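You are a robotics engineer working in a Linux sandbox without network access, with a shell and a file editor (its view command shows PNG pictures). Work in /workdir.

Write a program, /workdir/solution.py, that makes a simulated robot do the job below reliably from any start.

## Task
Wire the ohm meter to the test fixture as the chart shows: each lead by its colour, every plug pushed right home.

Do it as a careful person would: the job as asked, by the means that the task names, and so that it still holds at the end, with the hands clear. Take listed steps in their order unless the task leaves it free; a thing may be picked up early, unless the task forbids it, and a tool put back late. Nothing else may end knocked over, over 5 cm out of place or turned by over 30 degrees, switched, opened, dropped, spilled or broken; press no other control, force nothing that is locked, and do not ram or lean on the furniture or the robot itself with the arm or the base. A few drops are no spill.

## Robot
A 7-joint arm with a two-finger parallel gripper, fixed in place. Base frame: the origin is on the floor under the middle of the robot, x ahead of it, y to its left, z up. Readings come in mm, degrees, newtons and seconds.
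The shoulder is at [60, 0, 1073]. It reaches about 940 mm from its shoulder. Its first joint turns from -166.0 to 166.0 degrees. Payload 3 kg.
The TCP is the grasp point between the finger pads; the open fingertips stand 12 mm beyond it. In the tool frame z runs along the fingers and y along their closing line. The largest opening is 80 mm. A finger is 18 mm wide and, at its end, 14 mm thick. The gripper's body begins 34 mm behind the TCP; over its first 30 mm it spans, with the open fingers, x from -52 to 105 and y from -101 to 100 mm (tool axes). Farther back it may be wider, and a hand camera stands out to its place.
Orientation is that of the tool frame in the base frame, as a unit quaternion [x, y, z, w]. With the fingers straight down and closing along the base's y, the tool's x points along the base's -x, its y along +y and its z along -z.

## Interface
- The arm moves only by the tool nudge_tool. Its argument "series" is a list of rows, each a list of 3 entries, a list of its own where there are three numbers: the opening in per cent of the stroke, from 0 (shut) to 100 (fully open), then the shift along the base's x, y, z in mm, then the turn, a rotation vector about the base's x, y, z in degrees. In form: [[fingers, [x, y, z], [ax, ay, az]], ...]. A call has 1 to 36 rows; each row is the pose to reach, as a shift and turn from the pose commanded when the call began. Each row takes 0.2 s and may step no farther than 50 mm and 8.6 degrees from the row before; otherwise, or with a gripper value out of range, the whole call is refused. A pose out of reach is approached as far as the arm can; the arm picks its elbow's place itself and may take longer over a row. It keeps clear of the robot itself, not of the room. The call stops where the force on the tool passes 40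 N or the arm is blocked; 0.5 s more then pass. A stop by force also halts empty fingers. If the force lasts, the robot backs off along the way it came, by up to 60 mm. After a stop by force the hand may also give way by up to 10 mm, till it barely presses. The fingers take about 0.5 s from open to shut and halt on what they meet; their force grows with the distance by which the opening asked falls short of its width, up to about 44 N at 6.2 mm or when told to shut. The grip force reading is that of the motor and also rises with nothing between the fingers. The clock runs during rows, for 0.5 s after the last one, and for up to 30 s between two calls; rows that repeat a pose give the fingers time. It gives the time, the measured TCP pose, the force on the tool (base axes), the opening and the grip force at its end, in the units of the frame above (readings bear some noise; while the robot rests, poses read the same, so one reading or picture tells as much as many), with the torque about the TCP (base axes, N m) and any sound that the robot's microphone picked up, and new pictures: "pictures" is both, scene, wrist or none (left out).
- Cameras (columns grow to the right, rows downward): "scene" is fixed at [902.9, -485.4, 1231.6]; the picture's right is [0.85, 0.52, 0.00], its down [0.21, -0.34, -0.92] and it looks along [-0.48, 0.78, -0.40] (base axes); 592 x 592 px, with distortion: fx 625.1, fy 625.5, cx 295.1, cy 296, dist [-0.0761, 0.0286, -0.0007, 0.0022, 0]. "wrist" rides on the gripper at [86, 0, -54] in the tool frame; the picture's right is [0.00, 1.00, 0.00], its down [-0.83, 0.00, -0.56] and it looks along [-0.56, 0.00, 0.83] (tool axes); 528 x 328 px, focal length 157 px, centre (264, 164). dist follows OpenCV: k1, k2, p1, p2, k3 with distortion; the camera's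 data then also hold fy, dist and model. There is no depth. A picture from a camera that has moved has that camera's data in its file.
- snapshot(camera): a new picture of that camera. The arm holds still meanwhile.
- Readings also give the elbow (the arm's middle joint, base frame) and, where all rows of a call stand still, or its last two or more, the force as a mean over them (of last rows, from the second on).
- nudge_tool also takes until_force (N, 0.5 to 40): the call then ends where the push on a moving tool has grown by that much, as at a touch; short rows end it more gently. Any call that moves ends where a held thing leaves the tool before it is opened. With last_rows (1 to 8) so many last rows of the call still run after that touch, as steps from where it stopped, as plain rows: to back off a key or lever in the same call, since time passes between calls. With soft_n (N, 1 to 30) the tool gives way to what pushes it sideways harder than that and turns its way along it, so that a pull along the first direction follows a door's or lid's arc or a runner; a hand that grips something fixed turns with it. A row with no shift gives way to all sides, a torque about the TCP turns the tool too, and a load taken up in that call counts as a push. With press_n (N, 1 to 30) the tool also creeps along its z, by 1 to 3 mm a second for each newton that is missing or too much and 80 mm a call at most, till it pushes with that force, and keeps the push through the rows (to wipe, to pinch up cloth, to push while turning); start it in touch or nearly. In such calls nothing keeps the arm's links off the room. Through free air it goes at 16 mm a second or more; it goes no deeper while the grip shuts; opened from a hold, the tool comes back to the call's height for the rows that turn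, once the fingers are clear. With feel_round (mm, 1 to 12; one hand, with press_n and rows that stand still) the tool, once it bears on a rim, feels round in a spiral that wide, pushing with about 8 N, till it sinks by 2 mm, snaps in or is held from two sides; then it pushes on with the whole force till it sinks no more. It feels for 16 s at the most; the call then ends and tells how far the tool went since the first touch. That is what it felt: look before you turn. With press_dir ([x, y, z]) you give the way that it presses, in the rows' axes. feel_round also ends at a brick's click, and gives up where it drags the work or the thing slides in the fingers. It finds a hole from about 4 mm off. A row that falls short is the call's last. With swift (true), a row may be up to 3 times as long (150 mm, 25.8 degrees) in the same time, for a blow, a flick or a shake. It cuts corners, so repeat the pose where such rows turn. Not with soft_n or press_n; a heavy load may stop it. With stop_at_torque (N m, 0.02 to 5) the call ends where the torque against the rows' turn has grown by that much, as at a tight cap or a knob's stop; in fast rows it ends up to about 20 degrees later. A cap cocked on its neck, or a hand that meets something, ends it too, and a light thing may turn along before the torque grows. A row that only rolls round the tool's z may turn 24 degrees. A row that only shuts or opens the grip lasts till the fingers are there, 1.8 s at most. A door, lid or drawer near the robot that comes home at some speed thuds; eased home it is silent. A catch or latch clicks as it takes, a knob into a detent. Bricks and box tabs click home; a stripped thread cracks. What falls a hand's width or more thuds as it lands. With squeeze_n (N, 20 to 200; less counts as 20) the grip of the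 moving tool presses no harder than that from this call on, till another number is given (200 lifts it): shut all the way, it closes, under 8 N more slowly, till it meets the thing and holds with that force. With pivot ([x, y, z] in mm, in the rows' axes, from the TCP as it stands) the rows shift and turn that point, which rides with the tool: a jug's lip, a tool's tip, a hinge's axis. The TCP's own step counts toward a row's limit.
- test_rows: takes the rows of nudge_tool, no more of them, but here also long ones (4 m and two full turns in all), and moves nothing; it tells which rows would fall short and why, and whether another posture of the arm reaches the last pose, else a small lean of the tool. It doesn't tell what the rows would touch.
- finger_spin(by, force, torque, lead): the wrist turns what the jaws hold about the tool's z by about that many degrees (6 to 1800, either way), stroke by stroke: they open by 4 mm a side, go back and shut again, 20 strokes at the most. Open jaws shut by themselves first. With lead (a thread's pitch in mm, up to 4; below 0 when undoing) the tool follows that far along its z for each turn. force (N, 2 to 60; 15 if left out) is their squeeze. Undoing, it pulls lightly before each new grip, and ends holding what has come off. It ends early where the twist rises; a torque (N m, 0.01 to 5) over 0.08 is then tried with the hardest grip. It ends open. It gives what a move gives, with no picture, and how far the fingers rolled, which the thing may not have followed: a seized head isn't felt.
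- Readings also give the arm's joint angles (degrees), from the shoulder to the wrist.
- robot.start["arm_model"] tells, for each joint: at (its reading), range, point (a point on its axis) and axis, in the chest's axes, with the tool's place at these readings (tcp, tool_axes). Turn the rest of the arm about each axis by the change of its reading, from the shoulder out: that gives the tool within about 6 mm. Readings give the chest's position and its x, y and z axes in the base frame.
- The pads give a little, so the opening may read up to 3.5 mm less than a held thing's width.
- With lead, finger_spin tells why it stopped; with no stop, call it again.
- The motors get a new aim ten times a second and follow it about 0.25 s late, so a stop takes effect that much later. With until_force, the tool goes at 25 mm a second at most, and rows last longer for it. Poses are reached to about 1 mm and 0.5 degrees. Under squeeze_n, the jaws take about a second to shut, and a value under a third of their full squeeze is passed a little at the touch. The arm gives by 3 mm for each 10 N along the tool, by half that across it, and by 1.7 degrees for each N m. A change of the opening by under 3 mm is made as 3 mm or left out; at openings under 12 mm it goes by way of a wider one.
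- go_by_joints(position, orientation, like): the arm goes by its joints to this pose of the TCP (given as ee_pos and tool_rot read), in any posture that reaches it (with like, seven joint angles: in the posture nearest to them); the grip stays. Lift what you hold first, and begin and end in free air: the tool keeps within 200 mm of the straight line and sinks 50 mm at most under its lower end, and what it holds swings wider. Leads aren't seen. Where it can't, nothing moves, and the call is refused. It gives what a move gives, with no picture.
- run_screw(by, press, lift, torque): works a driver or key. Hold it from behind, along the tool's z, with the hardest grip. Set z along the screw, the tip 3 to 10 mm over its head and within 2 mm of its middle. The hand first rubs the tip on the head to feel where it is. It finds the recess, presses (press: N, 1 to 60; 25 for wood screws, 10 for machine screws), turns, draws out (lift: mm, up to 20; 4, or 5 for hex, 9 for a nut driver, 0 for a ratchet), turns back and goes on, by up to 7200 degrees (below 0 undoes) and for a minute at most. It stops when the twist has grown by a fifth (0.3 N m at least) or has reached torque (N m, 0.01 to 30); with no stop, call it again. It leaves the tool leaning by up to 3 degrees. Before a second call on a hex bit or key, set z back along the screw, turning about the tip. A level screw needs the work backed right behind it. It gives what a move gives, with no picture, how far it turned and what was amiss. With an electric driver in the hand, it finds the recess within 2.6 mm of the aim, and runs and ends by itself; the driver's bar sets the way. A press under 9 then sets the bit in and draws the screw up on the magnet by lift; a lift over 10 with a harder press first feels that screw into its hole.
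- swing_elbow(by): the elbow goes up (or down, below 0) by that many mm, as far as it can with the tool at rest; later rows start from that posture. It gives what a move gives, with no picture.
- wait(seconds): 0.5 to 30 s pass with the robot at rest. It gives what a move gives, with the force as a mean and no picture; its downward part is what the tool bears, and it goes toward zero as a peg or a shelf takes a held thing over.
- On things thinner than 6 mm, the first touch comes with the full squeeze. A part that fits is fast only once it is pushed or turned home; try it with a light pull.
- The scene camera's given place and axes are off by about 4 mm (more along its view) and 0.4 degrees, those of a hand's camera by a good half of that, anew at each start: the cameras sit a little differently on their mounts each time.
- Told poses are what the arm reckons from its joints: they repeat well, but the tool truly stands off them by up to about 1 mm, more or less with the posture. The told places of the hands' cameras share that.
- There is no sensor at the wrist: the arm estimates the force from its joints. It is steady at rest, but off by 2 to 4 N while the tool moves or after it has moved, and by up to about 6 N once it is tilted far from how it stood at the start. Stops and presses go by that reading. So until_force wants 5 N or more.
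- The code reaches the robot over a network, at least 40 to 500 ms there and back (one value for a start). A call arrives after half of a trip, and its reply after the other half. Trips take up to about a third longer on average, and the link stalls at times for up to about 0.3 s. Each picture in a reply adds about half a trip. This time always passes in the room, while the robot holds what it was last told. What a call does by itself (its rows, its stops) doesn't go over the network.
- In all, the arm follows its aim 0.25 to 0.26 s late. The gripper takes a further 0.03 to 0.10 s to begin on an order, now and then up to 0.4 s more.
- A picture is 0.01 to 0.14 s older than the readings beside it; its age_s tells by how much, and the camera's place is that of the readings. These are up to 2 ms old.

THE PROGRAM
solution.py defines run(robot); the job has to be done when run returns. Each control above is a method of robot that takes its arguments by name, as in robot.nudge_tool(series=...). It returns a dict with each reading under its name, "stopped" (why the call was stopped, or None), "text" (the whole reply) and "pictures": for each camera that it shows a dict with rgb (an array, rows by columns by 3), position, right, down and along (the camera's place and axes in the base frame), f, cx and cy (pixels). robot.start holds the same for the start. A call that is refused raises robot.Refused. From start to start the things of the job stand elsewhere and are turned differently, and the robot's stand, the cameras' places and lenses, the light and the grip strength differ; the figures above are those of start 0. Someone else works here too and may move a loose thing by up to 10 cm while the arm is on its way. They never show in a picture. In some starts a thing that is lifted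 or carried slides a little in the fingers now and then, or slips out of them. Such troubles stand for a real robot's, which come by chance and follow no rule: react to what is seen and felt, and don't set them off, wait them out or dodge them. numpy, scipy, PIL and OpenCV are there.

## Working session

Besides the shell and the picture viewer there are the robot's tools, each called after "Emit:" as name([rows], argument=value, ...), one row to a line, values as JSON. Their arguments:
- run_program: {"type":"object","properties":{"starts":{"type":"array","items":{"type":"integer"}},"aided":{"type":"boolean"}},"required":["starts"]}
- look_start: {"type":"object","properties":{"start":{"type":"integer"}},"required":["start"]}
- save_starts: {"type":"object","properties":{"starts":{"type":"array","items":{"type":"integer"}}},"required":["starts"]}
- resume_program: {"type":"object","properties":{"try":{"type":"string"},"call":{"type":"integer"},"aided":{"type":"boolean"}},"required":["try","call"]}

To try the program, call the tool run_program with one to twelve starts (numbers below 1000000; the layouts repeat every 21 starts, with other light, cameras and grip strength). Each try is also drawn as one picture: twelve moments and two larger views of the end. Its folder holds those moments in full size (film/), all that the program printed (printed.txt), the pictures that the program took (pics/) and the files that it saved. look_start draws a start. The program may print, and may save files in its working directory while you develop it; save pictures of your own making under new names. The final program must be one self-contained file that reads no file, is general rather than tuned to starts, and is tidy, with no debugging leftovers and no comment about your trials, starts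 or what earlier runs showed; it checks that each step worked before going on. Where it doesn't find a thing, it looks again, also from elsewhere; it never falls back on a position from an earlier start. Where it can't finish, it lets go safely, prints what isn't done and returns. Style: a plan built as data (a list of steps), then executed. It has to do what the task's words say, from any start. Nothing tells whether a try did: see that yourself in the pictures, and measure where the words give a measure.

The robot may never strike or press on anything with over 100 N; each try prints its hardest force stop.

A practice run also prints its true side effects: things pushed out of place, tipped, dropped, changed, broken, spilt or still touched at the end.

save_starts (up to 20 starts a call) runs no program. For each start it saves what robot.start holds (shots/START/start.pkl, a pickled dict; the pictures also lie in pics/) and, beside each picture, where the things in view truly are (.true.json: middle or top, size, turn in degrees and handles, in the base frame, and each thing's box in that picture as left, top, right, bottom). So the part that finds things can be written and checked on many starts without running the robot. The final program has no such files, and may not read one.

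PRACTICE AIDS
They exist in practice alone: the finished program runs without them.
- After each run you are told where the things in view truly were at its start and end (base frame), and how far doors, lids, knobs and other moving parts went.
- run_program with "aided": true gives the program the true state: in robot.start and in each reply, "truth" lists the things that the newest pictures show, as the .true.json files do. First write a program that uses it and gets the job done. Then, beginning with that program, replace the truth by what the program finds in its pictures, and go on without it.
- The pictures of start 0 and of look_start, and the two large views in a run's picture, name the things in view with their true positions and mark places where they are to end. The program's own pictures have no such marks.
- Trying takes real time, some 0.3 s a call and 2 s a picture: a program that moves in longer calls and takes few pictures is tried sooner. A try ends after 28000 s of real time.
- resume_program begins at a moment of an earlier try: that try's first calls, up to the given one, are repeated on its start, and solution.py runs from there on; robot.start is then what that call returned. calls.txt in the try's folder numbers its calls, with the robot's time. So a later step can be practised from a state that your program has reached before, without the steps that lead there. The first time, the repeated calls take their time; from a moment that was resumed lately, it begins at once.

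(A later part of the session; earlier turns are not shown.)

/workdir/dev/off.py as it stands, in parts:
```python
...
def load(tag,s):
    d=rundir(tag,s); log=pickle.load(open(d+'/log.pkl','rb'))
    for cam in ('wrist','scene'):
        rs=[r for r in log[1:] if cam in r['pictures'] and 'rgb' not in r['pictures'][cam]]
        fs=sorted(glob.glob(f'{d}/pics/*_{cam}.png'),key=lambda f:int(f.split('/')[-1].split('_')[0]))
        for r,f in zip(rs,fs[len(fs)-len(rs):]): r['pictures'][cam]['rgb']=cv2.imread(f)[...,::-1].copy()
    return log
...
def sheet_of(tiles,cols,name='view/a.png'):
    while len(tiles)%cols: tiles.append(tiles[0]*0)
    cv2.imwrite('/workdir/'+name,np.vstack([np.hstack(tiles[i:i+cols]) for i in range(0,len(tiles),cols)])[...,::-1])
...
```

```bash
cd /workdir && cat dev/dbg.py | head -80; for s in 93 73 74 76 83 80; do echo == $s; grep -n "SHORT\|posture off\|TROUBLE" runs/034_start$s/dbg.txt | cut -c1-200 | head -12; done
```

```text
import pickle, time
_lines, _log = [], []
def note(*a):
    _lines.append(' '.join((np.array2string(np.asarray(x), precision=1, suppress_small=True, separator=',') if isinstance(x, np.ndarray) else ('%.2f' % x if isinstance(x, float) else str(x))) for x in a))
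def in_hand(job):
    arm = job.arm
    guess = usual_hold(job.held.colour).moved(arm.tool, arm.place)
    T = [t for t in arm.reply.get('truth', []) if t['name'] == job.held.colour + ' plug']
    if not T: return ''
    t = min(T, key=lambda t: np.linalg.norm(np.array(t['centre']) - guess.middle))
    e = np.array(t['centre']) + UP - guess.middle - 4 * guess.axis
    own = np.degrees(np.arccos(min(1, abs(guess.axis[2]))))
    return 'T(ax%.0f tilt%.0f)' % (e @ guess.axis, min(t['tilt'], 180 - t['tilt']) - own)
def true_height(job, socket):
    p = job.bench.socket(socket)
    T = [t for t in job.arm.reply.get('truth', []) if 'plug' in t['name'] and np.linalg.norm((np.array(t['centre']) - p)[:2]) < 9]
    return 'T%.0f' % (T[0]['centre'][2] - 806.2) if T else 'T?'
def on_table(job, plug):
    T = [t for t in job.arm.reply.get('truth', []) if t['name'] == plug.colour + ' plug']
    if not T: return ''
    t = min(T, key=lambda t: np.linalg.norm(np.array(t['centre']) - plug.middle))
    return 'T(ax%.0f)' % ((np.array(t['centre']) - plug.middle) @ plug.axis - 4)
def save_state(job):
    b = job.bench
    _states[SPY.calls] = dict(boxes={n: (x.middle.copy(), x.heading) for n, x in b.boxes.items()}, seated=dict(b.seated), grey=b.grey, edge=b.edge, inward=b.inward,
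        mount=job.arm.mount, opening=job.arm.opening, wiring=job.wiring, snapped=set(job.snapped))
def restore(job, st):
    b = job.bench = Bench({n: Box(*x) for n, x in st['boxes'].items()})
    b.seated, b.grey, b.edge, b.inward = dict(st['seated']), st['grey'], st['edge'], st['inward']
    job.arm.mount, job.arm.opening, job.wiring = st['mount'], st['opening'], st['wiring']
    job.snapped = set(st.get('snapped', st['seated']))
_states = {}
PATIENCE = 1450.0
def uv(job, p):
    b = job.bench
    return 'u%.0f d%.0f e%.0f h%.0f' % ((p.middle - b.middle) @ towards(b.heading - 90), b.from_boxes(p.middle), b.inside_edge(p.middle), wrap(p.heading - b.heading))
class Spy:
    def __init__(self, robot):
        self._r, self.calls, self.start, self.Refused = robot, 0, robot.start, robot.Refused
        self.last = robot.start
    def __getattr__(self, name):
        f = getattr(self._r, name)
        def g(**k):
            r = f(**k); self.calls += 1; self.last = r
            if r.get('pictures'):
                _log.append({**r, 'call': self.calls, 'pictures': {c: {a: b for a, b in p.items() if a != 'rgb'} for c, p in r['pictures'].items()}})
                _lines.append('#%d' % len(_log))
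            if (r.get('stopped') and 'as much as was asked' not in r['stopped'] and 'it sank and bears' not in r['stopped']) or (r.get('heard') and r['heard'] != 'snap'):
                note('   [%d t=%.0f]' % (self.calls, r['time']), name, (r.get('stopped') or '')[:110], r.get('heard') or '', np.array(r['contact_force']))
            if 'out of reach' in r['text']: note('   [%d] SHORT' % self.calls, [l[50:150] for l in r['text'].split('\n') if 'out of reach' in l][0], 'of', len(k.get('series', [])), np.array(r['joint angles']).round())
            return r
        return g
_run = run
def run(robot):
    global SPY
    SPY = Spy(robot)
    try:
        (resume if robot.start['time'] > 0 else _run)(SPY)
    except Exception:
        import traceback
        note(traceback.format_exc()); print(traceback.format_exc()[-200:])
    finally:
        note('end: calls', SPY.calls, 'time', SPY.last['time'], 'cpu', time.process_time())
        import re; open('dbg.txt', 'w').write(re.sub(r'\n(#\d+)', r' \1', '\n'.join(_lines)) + '\n')
        pickle.dump(_states, open('states.pkl', 'wb'))
        pickle.dump([robot.start] + _log, open('log.pkl', 'wb'))
== 93
91:posture off True [ 153.,  41.,-114., 144.,  43.,  63., -33.] [ 42.,-17.,  0.,147., -0., 49.,  0.]
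95:posture off True [ 149.,  46.,-112., 143.,  47.,  66., -35.] [ 42.,-17.,  0.,147., -0., 49.,  0.]
127:TROUBLE the fingers did not get the red lead squarely
158:TROUBLE the red plug did not go home in the fixture
== 73
85:TROUBLE the green plug did not go home in the fixture
128:TROUBLE the yellow lead can't be taken anywhere
133:TROUBLE the yellow lead can't be taken anywhere
138:TROUBLE the yellow lead can't be taken anywhere
143:TROUBLE the yellow lead can't be taken anywhere
148:TROUBLE the yellow lead can't be taken anywhere
153:TROUBLE the yellow lead can't be taken anywhere
162:TROUBLE the yellow lead can't be taken anywhere
167:TROUBLE the yellow lead can't be taken anywhere
172:TROUBLE the yellow lead can't be taken anywhere
177:TROUBLE the yellow lead can't be taken anywhere
182:TROUBLE the yellow lead can't be taken anywhere
== 74
65:posture off True [-77., 30.,126.,146.,-29., 55., 22.] [ 48.,-18., -0.,147., -0., 50., -0.]
69:posture off True [-73., 32.,122.,146.,-33., 57., 25.] [ 48.,-18., -0.,147., -0., 50., -0.]
73:posture off True [-68., 27.,117.,142.,-32., 50., 23.] [ 48.,-12., -0.,143., -0., 44., -0.]
77:posture off True [-70., 25.,119.,142.,-30., 50., 22.] [ 48.,-12., -0.,143., -0., 44., -0.]
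81:posture off True [-64., 18.,113.,138.,-25., 44., 18.] [ 48., -7., -0.,139.,  0., 40., -0.]
== 76
102:   [356] SHORT w 9 (row 9: the arm is stretched; short by 5.0 mm and 0.0 degrees) of 10 [ 81., 53.,-27., 28., 12., 83., 26.] #52
167:TROUBLE the green lead slipped in the fingers #80
189:TROUBLE the green lead slipped in the fingers #92
== 83
== 80
59:TROUBLE there is no way to the blue lead
```

```bash
cd /workdir && cut -c1-170 runs/034_start83/dbg.txt | grep -n "==\|push\|enter\|  in\|^H\|regrip\|sweep\|hold\|\[[0-9]* t=" | cut -c1-150 | tail -70
```

```text
8:== blue 36 #10 #11 #12
17:enter 1.00 0.40 5.31 [ 0.1, 0.1,-5.3]
18:  in 12.11
19:push -1.31 29.00 SNAP
20:== blue 82 #16
29:enter 1.00 0.40 5.84 [-0.1,-0.1,-5.8]
30:  in 12.54
31:push -0.64 3.10 SNAP
32:== yellow 114 #20 #21 #22
41:enter 1.00 0.40 8.14 [-0.3, 1. ,-8.1]
42:push -0.34 -1.60 SNAP
43:== yellow 161 #26
52:enter 1.00 0.40 6.61 [ 0.2, 0.5,-6.6]
53:push -0.31 1.60 SNAP
54:== black 192 #30 #31 #32
56:== green 204 #33 #34 #35
58:== red 214 #36 #37 #38
60:== black 224 #39 #40 #41
62:== black 234
68:== black 263 #43 #44 #45
77:enter 1.00 0.40 1.31 [ 0.1, 0. ,-6.5]
78:push -0.11 1.90 SNAP
79:== black 309 #49
88:enter 1.00 0.40 2.24 [ -0. ,  0.2,-10. ]
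89:push -0.34 2.30 SNAP
90:== green 341 #53 #54 #55
92:== green 353
98:== green 385 #57 #58 #59
107:enter 1.00 0.40 4.94 [-0.2, 0.6,-4.9]
108:  in 11.94
109:push -0.34 2.20 SNAP
110:== green 432 #63
118:enter 1.00 0.40 1.51 [-0.3,-0.1,-6.3]
119:push -0.21 -1.10 SNAP
120:== red 464 #67 #68 #69
129:enter 1.00 0.40 1.14 [-0.1,-0.8,-6.2]
130:push 2.76 2.60 no snap #73
132:sweep [0. ,0.5,0.7]
133:enter 1.00 0.40 1.94 [-0.3, 0.4,-9.3]
134:regrip 10.80
135:push 5.56 6.70 SNAP
136:== red 528 #74
145:enter 1.00 0.40 6.61 [-0.2, 0. ,-6.6]
146:push -0.31 3.10 SNAP
147:== check meter #78
148:H m 0.0/T-0 -0.8/T-0 -0.8/T-0 -0.6/T-0 -0.4/T-0
149:== check fixture #79
150:H f 0.4/T-0 5.5/T6 0.6/T-0 0.6/T-0 0.6/T-0 #80
151:H f 0.6/T-0 5.9/T6 0.6/T-0 0.6/T-0 0.6/T-0 #81
152:H f 0.6/T-0 1.6/T6 0.8/T-0 0.8/T-0 0.8/T-0 #82
```

```bash
cd /workdir && for s in 74 93 73; do echo == $s; grep "^H\|^push\|== [a-z]" runs/034_start$s/dbg.txt | cut -c1-110 | grep -v "yellow [0-9]*$" | tail -32; done
```

```text
== 74
== blue 35 #10 #11 #12
push 0.78 4.00 SNAP
== blue 84 #16
push 1.01 5.50 SNAP
== black 116 #20 #21 #22
push 0.41 1.00 SNAP
== black 162 #26
push 0.18 29.20 SNAP
== yellow 195 #30 #31 #32
== green 207 #33 #34 #35
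push 0.91 4.90 SNAP
== green 272 #39
push 1.18 4.80 SNAP
== red 306 #43 #44 #45
== yellow 318 #46 #47 #48
push 2.38 4.50 no snap #52
push 3.48 0.30 SNAP
== yellow 376 #53
push 0.71 0.00 SNAP
== red 408 #57 #58 #59
== red 420
== red 450 #61 #62 #63
push 0.21 21.90 SNAP
== red 500 #67
push 3.58 5.40 no snap #71
push 2.88 7.60 SNAP
== check meter #72
H m 0.2/T-0 0.6/T-0 0.2/T-0 0.6/T-0 0.6/T-0
== check fixture #73
H f 0.8/T-0 0.0/T3 1.0/T-0 1.0/T-0 1.0/T-0 #74
== 93
== yellow 114 #20 #21 #22
push 0.13 2.50 SNAP
== yellow 162 #26
push 0.60 3.00 SNAP
== black 196 #30 #31 #32
push 3.30 7.40 SNAP
== black 244 #36
push 0.03 2.50 SNAP
== green 277 #40 #41 #42
push 0.33 0.90 SNAP
== green 332 #46
push 7.20 6.20 no snap #50
push 0.70 6.10 SNAP
== red 379 #51 #52 #53
== red 391 #54 #55 #56
== red 401
== red 414 #58 #59 #60
== red 426
== red 445 #62 #63 #64
push 3.73 7.20 no snap #68
push 3.53 4.90 no snap #69
push 2.73 3.40 no snap #70
== red 530 #71 #72 #73
push 2.30 2.90 SNAP
== red 581 #77
push 4.63 3.90 no snap #81
push 3.83 2.10 no snap #82
push 1.43 2.30 SNAP
== check meter #83
H m 0.0/T3 0.4/T-0 0.0/T-0 0.4/T3 -0.9/T-0
== check fixture #84
H f 1.0/T-0 1.0/T-0 1.0/T-0 1.0/T-0 1.0/T-0 #85
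== 73
== yellow 456 #63 #64 #65
== yellow 470 #66 #67 #68
== yellow 481 #69 #70 #71
== yellow 492 #72 #73 #74
== yellow 503 #75 #76 #77
== yellow 514 #78 #79 #80
== check meter #81
H m -1.4/T-0 None/T? -1.6/T-0 -1.4/T-0 -1.6/T-0
== check fixture #82
H f None/T? -4.8/T-0 0.0/T4 -1.3/T-0 -0.8/T-0
== yellow 538 #83 #84 #85
== yellow 551 #86 #87 #88
== yellow 562 #89 #90 #91
== yellow 573 #92 #93 #94
== yellow 584 #95 #96 #97
== yellow 595 #98 #99 #100
== check meter #101
H m -0.7/T-0 None/T? -1.8/T-0 -1.8/T-0 -1.8/T-0
== check fixture #102
H f None/T? -4.6/T-0 0.0/T4 -1.3/T-0 -0.8/T-0
== yellow 619 #103 #104 #105
== yellow 632 #106 #107 #108
== yellow 643 #109 #110 #111
== yellow 654 #112 #113 #114
== yellow 665 #115 #116 #117
== yellow 676 #118 #119 #120
== check meter #121
H m -0.7/T-0 None/T? -1.4/T-0 -1.4/T-0 -1.6/T-0
== check fixture #122
H f None/T? -1.5/T-0 1.9/T4 -1.5/T-0 -0.6/T-0 #123
H f None/T? -4.8/T-0 2.5/T4 -0.7/T-0 -1.1/T-0 #124
H f None/T? -1.3/T-0 0.0/T4 -1.1/T-0 -1.3/T-0 #125
```

```bash
cd /workdir && cat src/g_grip.py && sed -n 1,200p src/c_leads.py | grep -n "def " && grep -n "def standing_height" -A42 src/*.py | cut -d- -f3- | cut -c1-140; cat dev/mont.py
```

```text
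# ---------------------------------------------------------------- grips

class Grip:
    """A way to take a lying plug. The fingers lean toward its pin; skew turns them off its line, roll about it."""

    def __init__(self, plug, level, lean, skew=0.0, roll=0.0):
        self.plug, self.lean, self.skew, self.roll = plug, lean, skew, roll
        self.ahead = towards(plug.heading + skew)
        self.tool = turn(self.ahead, roll) @ tool_axes(plug.heading + skew + 180, -lean)
        slant = np.radians(skew)
        self.opening = 8 + 2 * max(plug.radius, 4) / abs(np.cos(slant)) + 22 * abs(np.tan(slant))
        height = -(finger_points(self.opening) @ self.tool.T)[:, 2].min()
        pinch = plug.middle - (4 * plug.axis + 2 * self.ahead if lean else 0)
        aside = (height - BARREL_RADIUS) * np.tan(np.radians(roll))
        self.place = at_height(pinch, level + height) - aside * self.across
        self.cost, self.clutter, self.posture = 0.0, 0.0, None

    @property
    def across(self):
        return np.cross(UP, self.ahead)

    @property
    def kind(self):
        return self.lean, self.skew, self.roll

    def hold(self, place, tool, level):
        """Where the plug is in the tool's axes once the fingers, at this pose, have shut and lined it up."""
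        axis = self.ahead * np.sign(self.ahead @ self.plug.axis)
        middle = at_height(place + axis * ((self.plug.middle - place) @ axis), level + BARREL_RADIUS)
        return Plug(self.plug.colour, (middle - place) @ tool * [1, 0, 1], axis @ tool)

    def hand(self):
        return self.place + np.vstack([HAND, finger_points(self.opening)]) @ self.tool.T

    def footprint(self):
        """The places beside the plug that the fingers come down on and sweep as they shut."""
        reach = self.opening / 2 + FINGER_THICKNESS + 1
        local = corners(np.arange(-9, 10.1, 1.5), np.arange(-reach, reach + 0.1, 1.5), (0,))
        places = at_height(self.place, self.plug.middle[2] - 2) + local @ np.array([self.ahead, self.across, UP])
        return places[abs((places - self.plug.middle) @ np.cross(UP, self.plug.axis)) > self.plug.radius + 3.5]


# (lean, skew, roll): leaning grips let the plug be set in, upright ones only serve to lay its lead out.
LEANING_GRIPS = [(LEAN, skew, 0) for skew in (0, 7, -7, 14, -14, 20, -20)]
UPRIGHT_GRIPS = [(0, flip + skew, roll) for flip in (0, 180) for skew in (0, 12, -12, 24, -24, 36, -36)
                 for roll in (0, 7, -7, 12, -12, 16, -16)]
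CORD_GRIPS = [(0, flip + skew, 0) for flip in (0, 180) for skew in (0, 12, -12, 24, -24)]


def usual_hold(colour):
    """Where a plug is, in the tool's axes, in a leaning grip."""
    grip = Grip(Plug(colour, BARREL_RADIUS * UP, towards(0.0)), 0.0, LEAN)
    return grip.hold(grip.place + 0.7 * UP, grip.tool, 0.0)


7:def tints_of(view, grey):
25:    def __init__(self, colour, middle, axis, misfit=1.0):
29:    def heading(self):
33:    def tip(self):
36:    def moved(self, rotation, shift):
39:    def depth_in_outline(self, view, pixels):
54:def fit_plug(guess, view):
59:    def plug_at(x):
62:    def misses(x):
83:def slopes(function, x, step=0.05):
94:def barrel_end(view, plug):
110:def standing_height(view, socket, colour):
118:    def face(*across):
143:def barrel_shapes(colour, cover, sheet):
145:    def patch(along, across):
src/c_leads.py:110:def standing_height(view, socket, colour):
    """How far a plug stands over its socket, seen from the side. None where no such plug shows.

    The barrel's foot tells unless a cord lies there, else its shoulder; with both hidden the answer is 0.
    """
    side, levels, own = unit(np.cross(socket - view.place, UP)), np.arange(-6, 53, 0.2), view.tints[colour]
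    middle = (levels > 8) & (levels < 27)

    def face(*across):
        bulge = np.sqrt(np.clip(BARREL_RADIUS ** 2 - np.square(across), 0, None))
        return socket + levels[:, None, None] * UP + np.outer(across, side) + np.outer(bulge, np.cross(side, UP))

    shift = max(np.outer(np.arange(-3, 3.1, 0.25), side),
                key=lambda s: view.read(own, face(-4.8, 4.8, -7.2, 7.2)[middle] + s).mean(0) @ [1, 1, -1, -1])
    places = face(-4.8, 4.8, 0, -3, 3) + shift
    painted = view.read(own, places[middle]).mean(1) > 0.4
    if painted.mean() < 0.3:
        return None
    image = view.read(np.log(view.rgb + 0.1), places)
    unlike = np.linalg.norm(image - np.median(image[middle][painted], 0), axis=-1)
    slope = ndimage.gaussian_filter1d(unlike, 4, axis=0, order=1) / 0.2
    foot = levels[np.argmin(slope[:, 2:].mean(1) * (levels < 19))]
    others = np.maximum.reduce([view.tints[c] for c in COLOURS if c != colour])
    in_front = view.read(others, places[(levels > foot - 3) & (levels < foot)]).mean()
    beside = view.read(own, face(-9, 9)[(levels > foot + 1) & (levels < foot + 3.5)] + shift).mean(0).max()
    if max(in_front, beside) < 0.2:
        return float(foot)
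    below, above = (np.roll(ndimage.uniform_filter1d(unlike, 10, axis=0), step, 0) for step in (13, -13))
    notched = np.clip(1.3 - np.maximum(below, above[:, 2:3]) / (0.35 * above + 0.15), 0, 1)
    shoulder = np.sqrt(np.maximum(slope, 0) * notched)[:, :2].mean(1) * (levels > 27)
    return float(levels[shoulder.argmax()] - 2 * BARREL_HALF + 0.5) if shoulder.max() > 0.47 else 0.0


def barrel_shapes(colour, cover, sheet):
    """Guesses at plugs in a level map of a colour: thick stretches with a cord at one end only, the best first."""
    def patch(along, across):
        return corners(along, across, (0,))

    parts = [(patch((-10, -5, 0, 5, 10), (-3.5,)), 1), (patch((-10, -5, 0, 5, 10), (3.5,)), 1),
             (patch((-9, 0, 9), (-11, 11)), -0.5), (patch((22, 26, 30), (-4, 4)), -0.6),
             (patch((-21, -25, -30), (0,)), 0.3), (patch((-27, -31), (-7, 7)), -0.2)]
    headings = np.arange(0, 360, 6.0)
    frames = np.stack([towards(headings), towards(headings + 90), np.tile(UP, (len(headings), 1))], 1)
"""mont.py run:pic,pic ...: crops of wrist pictures"""
import sys,cv2,numpy as np
T=[]
for a in sys.argv[1:]:
    r,ps=a.split(':')
    for p in ps.split(','):
        im=cv2.imread(f'/workdir/runs/{r}/pics/{int(p):03d}_wrist.png')[40:300,134:394]
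        im=cv2.resize(im,None,fx=1.2,fy=1.2); cv2.putText(im,f'{r[-2:]}:{p}',(4,16),0,0.6,(0,255,255),2); T.append(im)
while len(T)%4: T.append(0*T[0])
cv2.imwrite('/workdir/view/a.png',np.vstack([np.hstack(T[i:i+4]) for i in range(0,len(T),4)]))
```

```bash
cd /workdir && cat > dev/crop.py <<'EOF'
"""crop.py run:pic,pic ... : enlarged middle strips of wrist pictures"""
import sys,cv2,numpy as np
T=[]
for a in sys.argv[1:]:
    r,ps=a.split(':')
    for p in ps.split(','):
        im=cv2.imread(f'/workdir/runs/{r}/pics/{int(p):03d}_wrist.png')[20:190,114:414]
        im=cv2.resize(im,None,fx=2.4,fy=2.4,interpolation=cv2.INTER_CUBIC); cv2.putText(im,f'{r[-2:]}:{p}',(4,16),0,0.6,(0,255,255),2); T.append(im)
while len(T)%2: T.append(0*T[0])
cv2.imwrite('/workdir/view/a.png',np.vstack([np.hstack(T[i:i+2]) for i in range(0,len(T),2)]))
EOF
python3 dev/crop.py 034_start83:79,82 034_start74:73 034_start93:83 034_start73:82,123
```

```text
[ WARN:0@0.008] global loadsave.cpp:275 findDecoder imread_('/workdir/runs/034_start83/pics/079_wrist.png'): can't open/read file: check file path/integrity
Traceback (most recent call last):
  File "/workdir/dev/crop.py", line 7, in <module>
    im=cv2.imread(f'/workdir/runs/{r}/pics/{int(p):03d}_wrist.png')[20:190,114:414]
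       ~~~~~~~~~~~~~~~~~~~~~~~~~~~~~~~~~~~~~~~~~~~~~~~~~~~~~~~~~~~~^^^^^^^^^^^^^^^^
TypeError: 'NoneType' object is not subscriptable
```

View /workdir/view/a.png

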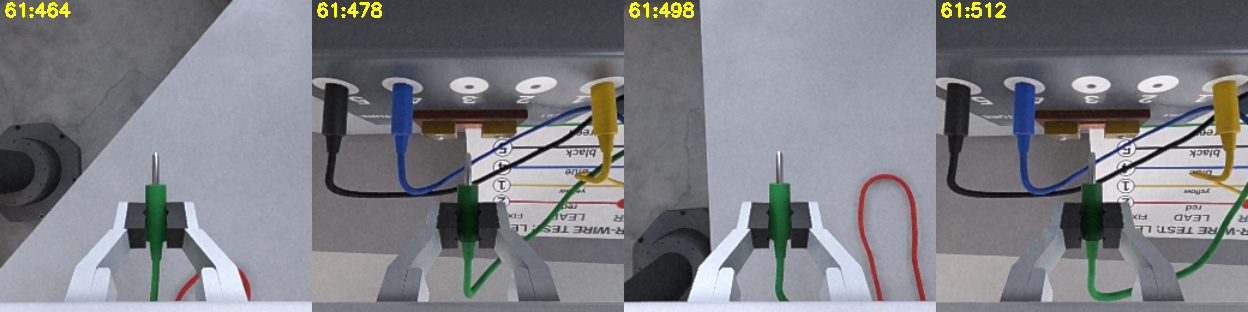

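```bash
cd /workdir && cat dev/off.py | head -50; ls runs/034_start83/pics | tail -6; cat > dev/crop.py <<'EOF'
"""crop.py run:#pic,#pic ... : enlarged middle strips of wrist pictures (numbers as in dbg.txt)"""
import sys,cv2,numpy as np,pickle,os
T=[]
Y0,Y1,X0,X1,F=[float(v) if '.' in v else int(v) for v in os.environ.get('BOX','20,190,114,414,2.4').split(',')]
for a in sys.argv[1:]:
    r,ps=a.split(':'); log=pickle.load(open(f'/workdir/runs/{r}/log.pkl','rb'))
    for p in ps.split(','):
        c=log[int(p)]['call']
        im=cv2.imread(f'/workdir/runs/{r}/pics/{c:03d}_wrist.png')[Y0:Y1,X0:X1]
        im=cv2.resize(im,None,fx=F,fy=F,interpolation=cv2.INTER_CUBIC); cv2.putText(im,f'{r[-2:]}:#{p}',(4,16),0,0.6,(0,255,255),2); T.append(im)
N=int(os.environ.get('N',2))
while len(T)%N: T.append(0*T[0])
cv2.imwrite('/workdir/view/a.png',np.vstack([np.hstack(T[i:i+N]) for i in range(0,len(T),N)]))
EOF
python3 dev/crop.py 034_start83:79,82 034_start74:73 034_start93:83 034_start73:82,123
```

```text
import sys,glob,pickle,time
src=''.join(open(f).read() for f in sorted(glob.glob('/workdir/src/*.py')))
def note(*a): pass
def keep(*a): pass
exec(src)
np.set_printoptions(precision=1,suppress=True,linewidth=200)
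def rundir(tag,s): return sorted(glob.glob(f'/workdir/runs/{tag}*_start{s}'))[-1]
def load(tag,s):
    d=rundir(tag,s); log=pickle.load(open(d+'/log.pkl','rb'))
    for cam in ('wrist','scene'):
        rs=[r for r in log[1:] if cam in r['pictures'] and 'rgb' not in r['pictures'][cam]]
        fs=sorted(glob.glob(f'{d}/pics/*_{cam}.png'),key=lambda f:int(f.split('/')[-1].split('_')[0]))
        for r,f in zip(rs,fs[len(fs)-len(rs):]): r['pictures'][cam]['rgb']=cv2.imread(f)[...,::-1].copy()
    return log
class Fake:
    def __init__(s,start): s.start=start
def replay_survey(log):
    """rebuilds the bench from a survey log whose last pictures are: 4 box views, 3 table views, chart"""
    sc=Scout(Fake(log[0])); L=log[1:]; boxes={}
    while len(boxes)<2:
        boxes={**find_rows(View(L.pop(0),np.zeros(6)),795),**boxes}
    sc.bench=Bench(boxes)
    for name in boxes:
        for k in range(2): sc.measure(View(L.pop(0),sc.arm.mount),name)
    views=[sc.bench.prepare(View(L.pop(0),sc.arm.mount)) for _ in range(3)]
    sc.bench.find_edge(views)
    return sc,views,L
def topdown(bench,views,scale=0.8,z=4):
    sheet=Sheet(bench.spot(0,110,z),bench.heading-90,600,200,scale); P=sheet.places()
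    d=np.array([np.linalg.norm(P-v.place,axis=-1)+1e4*~v.shows(P) for v in views]); im=np.array([v.read(v.rgb,P) for v in views])
    im=np.take_along_axis(im,d.argmin(0)[None,...,None],0)[0]
    return sheet,np.ascontiguousarray((np.clip(im,0,1)*255).astype(np.uint8))
def bench_of(tag,s):
    st=pickle.load(open(rundir(tag,s)+'/states.pkl','rb')); s=st[max(st)]
    b=Bench({n:Box(*x) for n,x in s['boxes'].items()}); b.grey,b.edge,b.inward=s['grey'],s['edge'],s['inward']
    b.mount,b.wiring=s['mount'],s['wiring']; b.colour={k:c for c,v in s['wiring'].items() for k in v}
    return b
def events(tag,s,pattern):
    """(picture number, match) for each log line that matches"""
    import re
    n=0
    for line in open(rundir(tag,s)+'/dbg.txt'):
        m=re.match(pattern,line.strip())
        if m: yield n,m
        p=re.findall(r'#(\d+)',line)
        if p: n=int(p[-1])
def sheet_of(tiles,cols,name='view/a.png'):
    while len(tiles)%cols: tiles.append(tiles[0]*0)
    cv2.imwrite('/workdir/'+name,np.vstack([np.hstack(tiles[i:i+cols]) for i in range(0,len(tiles),cols)])[...,::-1])
def view_from_file(run,n,width=10.6,mount=np.zeros(6)):
633_wrist.json
633_wrist.png
638_wrist.json
638_wrist.png
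644_wrist.json
644_wrist.png[ WARN:0@0.013] global loadsave.cpp:275 findDecoder imread_('/workdir/runs/034_start83/pics/568_wrist.png'): can't open/read file: check file path/integrity
Traceback (most recent call last):
  File "/workdir/dev/crop.py", line 9, in <module>
    im=cv2.imread(f'/workdir/runs/{r}/pics/{c:03d}_wrist.png')[Y0:Y1,X0:X1]
       ~~~~~~~~~~~~~~~~~~~~~~~~~~~~~~~~~~~~~~~~~~~~~~~~~~~~~~~^^^^^^^^^^^^^
TypeError: 'NoneType' object is not subscriptable
```

View /workdir/view/a.png

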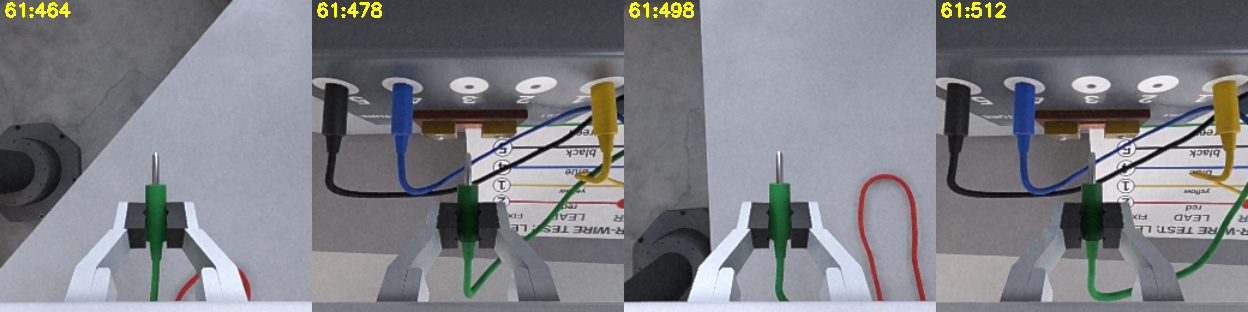

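```bash
cd /workdir && cat > dev/crop.py <<'EOF'
"""crop.py TAG s:#pic,#pic ... : enlarged middle strips of wrist pictures (numbers as in dbg.txt)"""
import sys,os
sys.path.insert(0,'/workdir/dev')
from off import *
T=[]
Y0,Y1,X0,X1,F=[float(v) if '.' in v else int(v) for v in os.environ.get('BOX','20,190,114,414,2.4').split(',')]
for a in sys.argv[2:]:
    r,ps=a.split(':'); log=load(sys.argv[1],int(r))
    for p in ps.split(','):
        im=log[int(p)]['pictures']['wrist']['rgb'][Y0:Y1,X0:X1]
        im=cv2.resize(im,None,fx=F,fy=F,interpolation=cv2.INTER_CUBIC); cv2.putText(im,f'{r}:#{p}',(4,16),0,0.6,(255,255,0),2); T.append(im)
sheet_of(T,int(os.environ.get('N',2)))
EOF
python3 dev/crop.py 034 83:79,82 74:73 93:83 73:82,123 && echo ok
```

```text
ok
```

View /workdir/view/a.png

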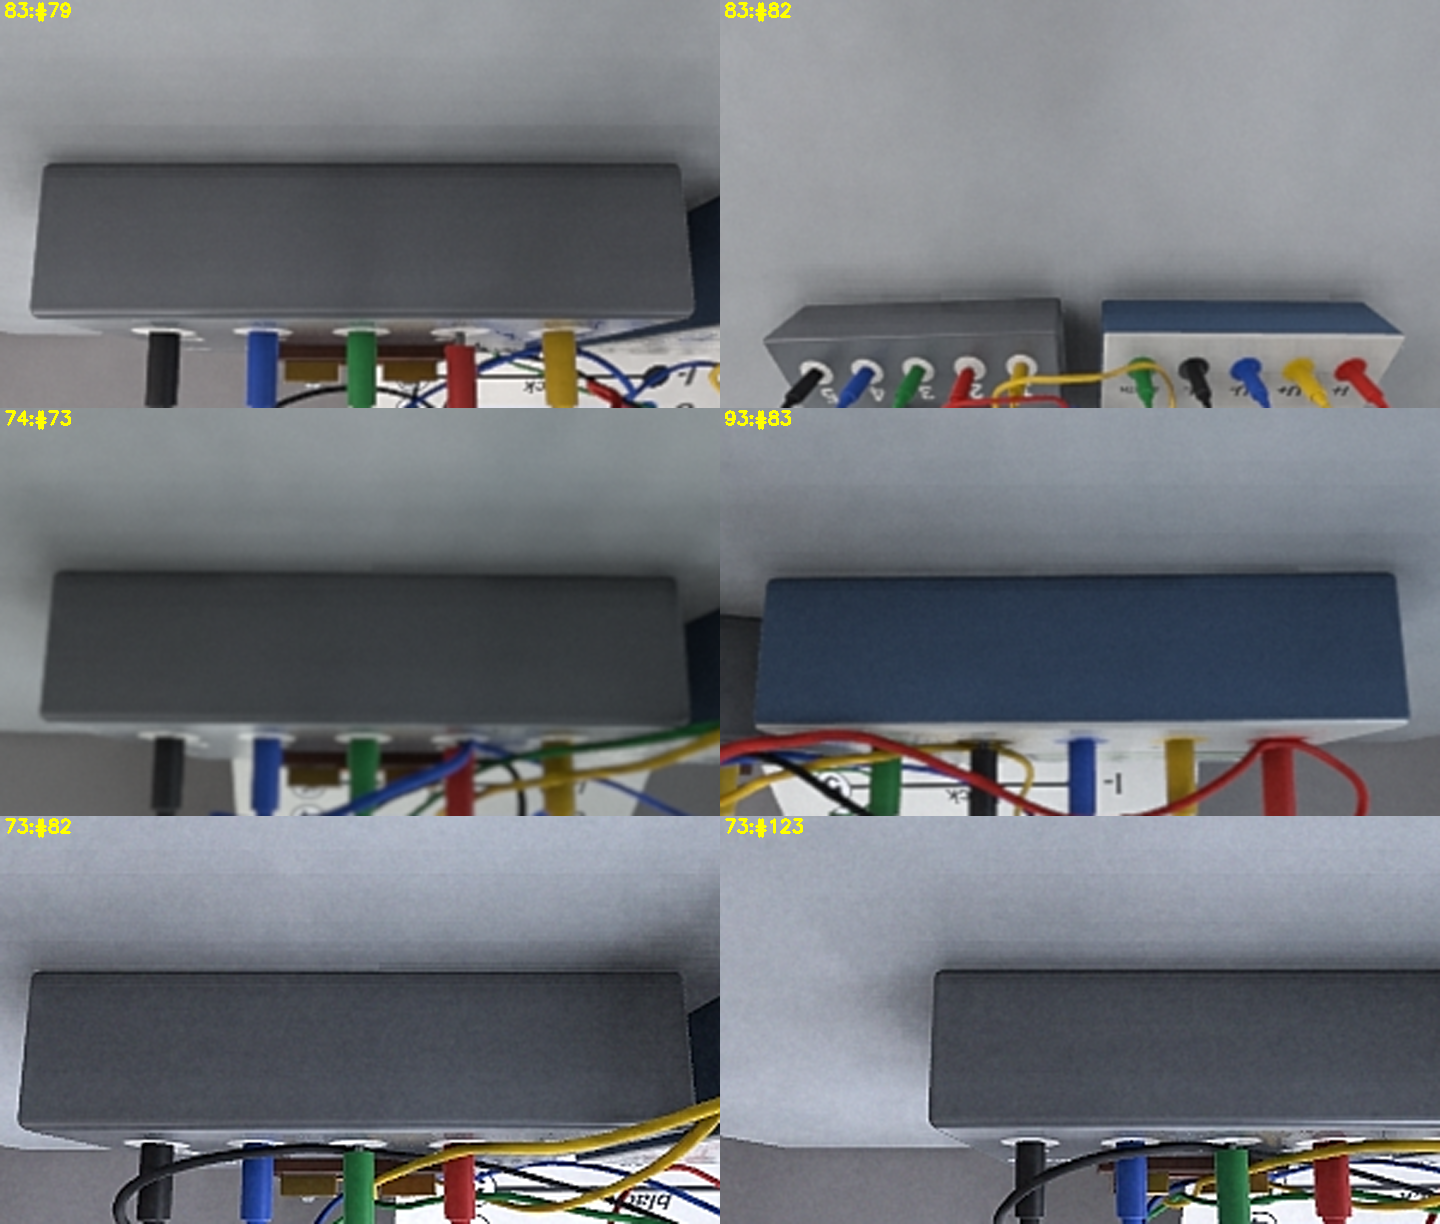

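```bash
cd /workdir && grep -c "no lead along" runs/034_*/dbg.txt runs/028_*/dbg.txt | grep -v ":0"; echo; sed -n '/== red 464/,/== check meter/p' runs/034_start83/dbg.txt | cut -c1-170; echo; sed -n '/== red 500/,/== check meter/p' runs/034_start74/dbg.txt | cut -c1-170; echo;  sed -n '/== black 196/,/== black 244/p' runs/034_start93/dbg.txt | cut -c1-170
```

```text
runs/034_start76/dbg.txt:1
runs/028_start47/dbg.txt:1

== red 464 #67 #68 #69
found [('u-129 d88 e147 h-61', 0.03), ('u-143 d50 e184 h-69', 0.04)] [((40.0, 7, 0), 17)] #70
close u-128 d89 e146 h-61 0.03 moved 1.36
take (40.0, 7, 0) clutter 7.50 high 0.40
width 10.80 #71
slide 0.20 T(ax-1 tilt-1)
landing u360 d158 e142 h-120 f126 ('fixture', 1) 0.00
carry ('fixture', 1) 6 wound 0.00 #72
slide -0.80 T(ax-2 tilt1)
enter 1.00 0.40 1.14 [-0.1,-0.8,-6.2]
push 2.76 2.60 no snap #73
slide -1.40 T(ax-2 tilt2)
sweep [0. ,0.5,0.7]
enter 1.00 0.40 1.94 [-0.3, 0.4,-9.3]
regrip 10.80
push 5.56 6.70 SNAP
== red 528 #74
found [('u347 d142 e152 h-118', 0.03)] [((40.0, 0, 0), 2)] #75
close u347 d143 e151 h-118 0.03 moved 1.30
take (40.0, 0, 0) clutter 0.40 high 0.60
width 10.60 #76
slide 0.20 T(ax-0 tilt0)
carry ('meter', 0) 0 wound 0.00
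refused [130., 57.,-85.] [143., 63.,-93.] #77
slide -0.20 T(ax-1 tilt1)
enter 1.00 0.40 6.61 [-0.2, 0. ,-6.6]
push -0.31 3.10 SNAP
== check meter #78

== red 500 #67
found [('u36 d146 e98 h-62', 0.03)] [((40.0, 0, 0), 4)] #68
close u34 d146 e98 h-61 0.04 moved 1.77
take (40.0, 0, 0) clutter 0.58 high 0.42
width 10.30 #69
slide 0.60 T(ax1 tilt0)
carry ('fixture', 1) 0 wound 0.00
refused [138., 49.,-70.] [146., 56.,-82.]
refused [144., 47.,-80.] [147., 63.,-92.] #70
slide -0.20 T(ax1 tilt-0)
enter 1.00 0.40 4.72 [-0.4, 0.7,-4.7]
  in 10.82
push 3.58 5.40 no snap #71
slide -0.00 T(ax0 tilt-0)
sweep [0.3,4.3,0.4]
enter 1.00 0.40 5.42 [-0.3, 0.5,-5.4]
  in 11.52
regrip 10.30
push 2.88 7.60 SNAP
== check meter #72

== black 196 #30 #31 #32
found [('u-43 d152 e82 h-112', 0.08), ('u-58 d189 e44 h-109', 0.11)] [((40.0, 0, 0), 2), ((40.0, 0, 0), 2)] #33
close u-43 d152 e81 h-112 0.08 moved 0.52
take (40.0, 0, 0) clutter 0.01 high 0.79
width 10.80 #34
slide 0.60 T(ax0 tilt0)
landing u-360 d149 e156 h120 f110 ('meter', 3) 0.00
carry ('meter', 3) -6 wound 0.00 #35
slide -0.60 T(ax-1 tilt1)
enter 1.00 0.40 5.30 [-0.1, 0.1,-5.3]
  in 10.80
push 3.30 7.40 SNAP
== black 244 #36
```

```bash
cd /workdir && cat src/e_arm.py && sed -n 1,140p src/h_pick.py
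```

```text
# ---------------------------------------------------------------- the arm

class Arm:
    """Moves in absolute poses, and keeps the newest readings."""

    def __init__(self, robot):
        self.robot, self.reply = robot, robot.start
        self.kinematics = Kinematics(robot.start)
        self.opening, self.mount, self.heard = STROKE, np.zeros(6), ""

    @property
    def place(self):
        return np.array(self.reply["ee_pos"], float)

    @property
    def tool(self):
        return Rotation.from_quat(self.reply["tool_rot"]).as_matrix()

    @property
    def joints(self):
        return np.radians(self.reply["joint angles"])

    @property
    def force(self):
        return np.array(self.reply["contact_force"], float)

    @property
    def width(self):
        return self.reply["width"]

    def receive(self, reply):
        self.reply = reply
        self.heard += reply.get("heard") or ""
        return reply["stopped"]

    def count(self, sound):
        """How often a sound was heard since this was last asked."""
        times, self.heard = self.heard.count(sound), self.heard.replace(sound, "")
        return times

    def nudge(self, poses, **options):
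        place, tool, grip = self.place, self.tool, 100.0 * self.opening / STROKE
        rows = [[grip, (p - place).tolist(), Rotation.from_matrix(r @ tool.T).as_rotvec(degrees=True).tolist()]
                for p, r in poses]
        try:
            return self.receive(self.robot.nudge_tool(series=rows, **options))
        except self.robot.Refused as refusal:
            raise Trouble(f"a move was refused: {refusal}") from refusal

    def stay(self, rows=1, **options):
        return self.nudge([(self.place, self.tool)] * rows, **options)

    def set_fingers(self, opening):
        if opening != self.opening:
            self.opening = opening
            self.stay(2)

    def line(self, place, tool=None, step=25.0, **options):
        """Goes straight to a pose, step mm a row. Gives why it was stopped, SHORT, or None."""
        start, first = self.place, self.tool
        twist = Rotation.from_matrix((first if tool is None else tool) @ first.T).as_rotvec()
        count = int(max(np.linalg.norm(place - start) / step, np.degrees(np.linalg.norm(twist)) / 6)) + 1
        poses = [(start + (place - start) * s, Rotation.from_rotvec(twist * s).as_matrix() @ first)
                 for s in np.arange(1, count + 1) / count]
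        for i in range(0, count, 34):
            stopped = self.nudge(poses[i:i + 34], **options)
            if stopped:
                return stopped
            if "out of reach" in self.reply["text"] and np.linalg.norm(self.place - place) > 20:
                return SHORT
        return None

    def pull(self, place, tool, force):
        """Goes straight unless a cord holds the hand back. The force reading jumps as the motors set off, so only a
        second stop counts."""
        return self.line(place, tool, 12, until_force=force) and self.line(place, tool, 12, until_force=force)

    def relax(self):
        """Takes back the aim by as much as the arm has given way."""
        self.nudge([(self.place + GIVE * self.force * s, self.tool) for s in (0.5, 1.0)])

    def route(self, goal, place, gap):
        """Postures from here to goal whose TCP goes straight to place, or in an arch if it must."""
        start, shift = self.joints, place - self.place
        legs = int(max(np.degrees(abs(goal - start).max()) / 32, np.linalg.norm(shift) / 110)) + 1
        for arch in (0, 40, 90, 160):
            s = np.linspace(0, 1, 4 * max(legs, 3 if arch else 1) + 1)
            line = self.place + np.outer(s, shift) + np.outer(arch * abs(np.sin(np.pi * s)) ** 0.7, UP)
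            stops = self.kinematics.follow((start + np.outer(s, goal - start))[::4], line[::4])
            stops[0], stops[-1] = start, goal
            gaps = gap(np.column_stack([np.interp(s, s[::4], joint) for joint in stops.T]))
            at_ends = min(gaps[0], gaps[-1])
            if gaps.min() >= min(20, at_ends - 2 - 0.3 * abs(at_ends)):
                return stops[1:]
        return None

    def hop(self, place, tool, joints):
        """One leg of a route: by the joints or, where the robot finds no way so, straight. False if it falls short."""
        try:
            stopped = self.receive(self.robot.go_by_joints(position=place.tolist(), like=np.degrees(joints).tolist(),
                                                           orientation=Rotation.from_matrix(tool).as_quat().tolist()))
        except self.robot.Refused:
            note("refused", np.degrees(self.joints[:3]).round(), np.degrees(joints[:3]).round())  # dbg
            stopped = self.line(place, tool, step=15)
        if stopped and stopped != SHORT:
            raise Upset("the arm was stopped on its way: " + stopped)
        return not stopped

    def travel(self, place, tool, goals, gap):
        """Goes to the first of the postures goals that it can get into by a free route. False if there is none."""
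        for goal in 2 * goals:
            stops = self.route(goal, place, gap)
            if stops is None:
                note("no route")  # dbg
                continue
            places, tools = self.kinematics.forward(stops)[:2]
            places[-1], tools[-1] = place, tool
            arrived = [self.hop(*leg) for leg in zip(places, tools, stops)][-1]
            if arrived and abs(self.joints - goal).max() < 1:
                return True
            note("posture off", arrived, np.degrees(self.joints).round(), np.degrees(goal).round())  # dbg
        return False

    def look(self):
        self.stay(pictures="wrist")
        return View(self.reply, self.mount)


# ---------------------------------------------------------------- taking leads off the table

class Picker(Scout):
    def __init__(self, robot):
        super().__init__(robot)
        self.laid, self.failed = [], []
        self.held, self.least_width, self.rest = None, 0.0, None

    def open_sockets(self, colour):
        return [socket for socket in self.wiring[colour] if socket not in self.bench.seated]

    # ---- finding plugs

    def failures_at(self, plug, lean, within=11):
        return sum(np.linalg.norm(plug.middle - grip.plug.middle) < within for grip in self.failed if grip.lean == lean)

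    def plugs_in(self, colour, views, lean=LEAN):
        """(plug, view) for the lying plugs of a colour, each from the view that is nearest to it."""
        found = sorted(((plug, view) for view in views if view for plug in self.bench.find_plugs(colour, view)),
                       key=lambda f: np.linalg.norm(f[0].middle - f[1].place))
        kept = []
        for plug, view in found:
            if all(np.linalg.norm(plug.middle - other.middle) > 11 for other, _ in kept):
                kept.append((plug, view))
        likeliest = sorted(kept, key=lambda f: f[0].misfit)[:len(self.open_sockets(colour))]
        return [(plug, view) for plug, view in likeliest if self.failures_at(plug, lean) < 2]

    def search(self, colour):
        """Looks where the lead's free end was laid, then along the whole table."""
        if self.laid and self.laid[-1].colour == colour and len(self.open_sockets(colour)) == 1:
            found = self.plugs_in(colour, [self.table_view(self.bench.right_of(self.laid[-1].middle))])
            if found:
                return found
        return self.plugs_in(colour, self.scan())

    # ---- taking hold

    def best_grip(self, plug, view, kinds, near=None):
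        """The grip of these kinds with most room for the hand and the fingers, or None."""
        grips = []
        for kind in kinds:
            grip = Grip(plug, self.bench.level, *kind)
            room = self.bench.clearance(grip.hand()).min()
            if room > (5 if grip.lean else 1.5):
                grip.clutter = self.bench.clutter(view, grip.footprint())
                grip.cost = (0.25 * abs(wrap(2 * grip.skew)) + 0.05 * grip.roll ** 2 + 2.5 * max(0, 8 - room)
                             + 0.4 * grip.clutter + (6 if near and near.kind != grip.kind else 0))
                if grip.clutter < (120 if not grip.lean else 35 if near else 70):
                    grips.append(grip)
        reachable = []
        for grip in sorted(grips, key=lambda g: g.cost)[:8]:
            for cost, joints in self.postures(grip.place, grip.tool)[:3]:
                if self.wrist_is_clear(joints):
                    grip.posture, grip.cost = joints, grip.cost + 0.3 * cost
                    reachable.append(grip)
                    break
            if len(reachable) == 3:
                break
        return min(reachable, key=lambda g: g.cost, default=None)

    def look_down_on(self, grip):
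        self.arm.set_fingers(max(grip.opening, FINGERS_AJAR))
        if not self.go(grip.place + HOVER * UP, grip.tool, near=grip.posture):
            raise Trouble(f"there is no way to the {grip.plug.colour} lead")
        return self.bench.prepare(self.arm.look())

    def hover(self, grip, kinds):
        """Brings the fingers over a plug and looks at it from there. Gives the grip as it then seems best."""
        colour = grip.plug.colour
        for may_change in (True, True, False):
            old, view = grip, self.look_down_on(grip)
            plugs = self.bench.find_plugs(colour, view, old.plug.middle, 110)
            if not plugs:
                raise Trouble(f"the {colour} plug is not where it was")
            plug = min(plugs, key=lambda p: np.linalg.norm(p.middle - old.plug.middle))
            note("close", uv(self, plug), plug.misfit, "moved", np.linalg.norm(plug.middle - old.plug.middle))  # dbg
            grip = self.best_grip(plug, view, kinds if may_change else [old.kind], old)
            if grip is None:
                raise Trouble(f"there is no room to take the {colour} plug")
            turned = Rotation.from_matrix(grip.tool @ old.tool.T).magnitude()
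            if np.linalg.norm(grip.place - old.place) < 25 and turned < 0.4:
                return grip
        raise Trouble(f"the {colour} plug keeps moving")

    def pinch(self, grip, widths):
        """Comes down till the fingertips touch the table, shuts them on a thing of these widths and lifts it."""
        arm, colour = self.arm, grip.plug.colour
        arm.opening = grip.opening
        if arm.line(grip.place + 45 * UP, grip.tool) or arm.line(grip.place + 15 * UP, grip.tool, step=10):
            raise Trouble(f"the way down to the {colour} lead is blocked")
        touched = arm.line(grip.place - 5 * UP, grip.tool, step=1.6, until_force=6)
        if arm.place[2] - grip.place[2] > 8:  # brushed by a cord, or the force reading jumped
            note("take again", arm.place[2] - grip.place[2], arm.force)  # dbg
            touched = arm.line(grip.place - 5 * UP, grip.tool, step=1.6, until_force=6)
        note("take", grip.kind, "clutter", grip.clutter, "high", arm.place[2] - grip.place[2])  # dbg
        if not touched or arm.place[2] - grip.place[2] > (2.8 if grip.lean else 8):
            raise Trouble(f"the fingers did not come down round the {colour} lead")
        if not isinstance(grip.plug, Stretch):
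            arm.line(arm.place + 0.7 * UP)
        rise = (grip.opening - 15) / 2 * np.sin(np.radians(abs(grip.roll)))
        if rise > 0.5:  # rolled fingers rise off the table as they shut
            arm.set_fingers(15)
            arm.line(arm.place - rise * UP)
        arm.set_fingers(0)
        note("width", arm.width)  # dbg
        if not widths[0] < arm.width < widths[1]:
            arm.set_fingers(grip.opening)
            raise Trouble(f"the fingers did not get the {colour} lead squarely")
        self.hold(grip.hold(arm.place, arm.tool, self.bench.level), 0.7 * widths[0])
        self.rest = grip
        arm.line(arm.place + HOVER * UP, step=15, pictures="wrist" if grip.lean else "none")
        self.check_hold()

    def hold(self, plug, least_width=6.5):
        self.held, self.least_width = plug, least_width
        self.carried = np.zeros((0, 3)) if plug is None else np.array([plug.tip])

    def check_hold(self):
        if self.arm.width < self.least_width:
            raise Upset(f"the {self.held.colour} lead slipped in the fingers")

    def look_at_hold(self):
        """Sees from the newest picture how far the plug has slid in a leaning grip."""
        self.check_hold()
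        view, usual = View(self.arm.reply, self.arm.mount), usual_hold(self.held.colour)
        view.tints = tints_of(view, self.bench.grey)
        slide = barrel_end(view, usual.moved(view.tool, view.tcp))
        note("slide", slide, in_hand(self))  # dbg
        if slide is None or slide > 7:
            raise Trouble(f"the {usual.colour} plug sits badly in the fingers")
        self.hold(usual.moved(np.eye(3), slide * usual.axis))
        return slide

    def take_plug(self, found, kinds):
        """Takes the easiest of the plugs found. False where none has room for these kinds of grip."""
        grips = list(filter(None, (self.best_grip(plug, view, kinds) for plug, view in found)))
        note("found", [(uv(self, p), round(p.misfit, 2)) for p, _ in found], [(g.kind, round(g.cost)) for g in grips])  # dbg
        if grips:
            self.failed.append(min(grips, key=lambda grip: grip.cost + 50 * self.failures_at(grip.plug, grip.lean)))
            grip = self.hover(self.failed[-1], kinds)
```

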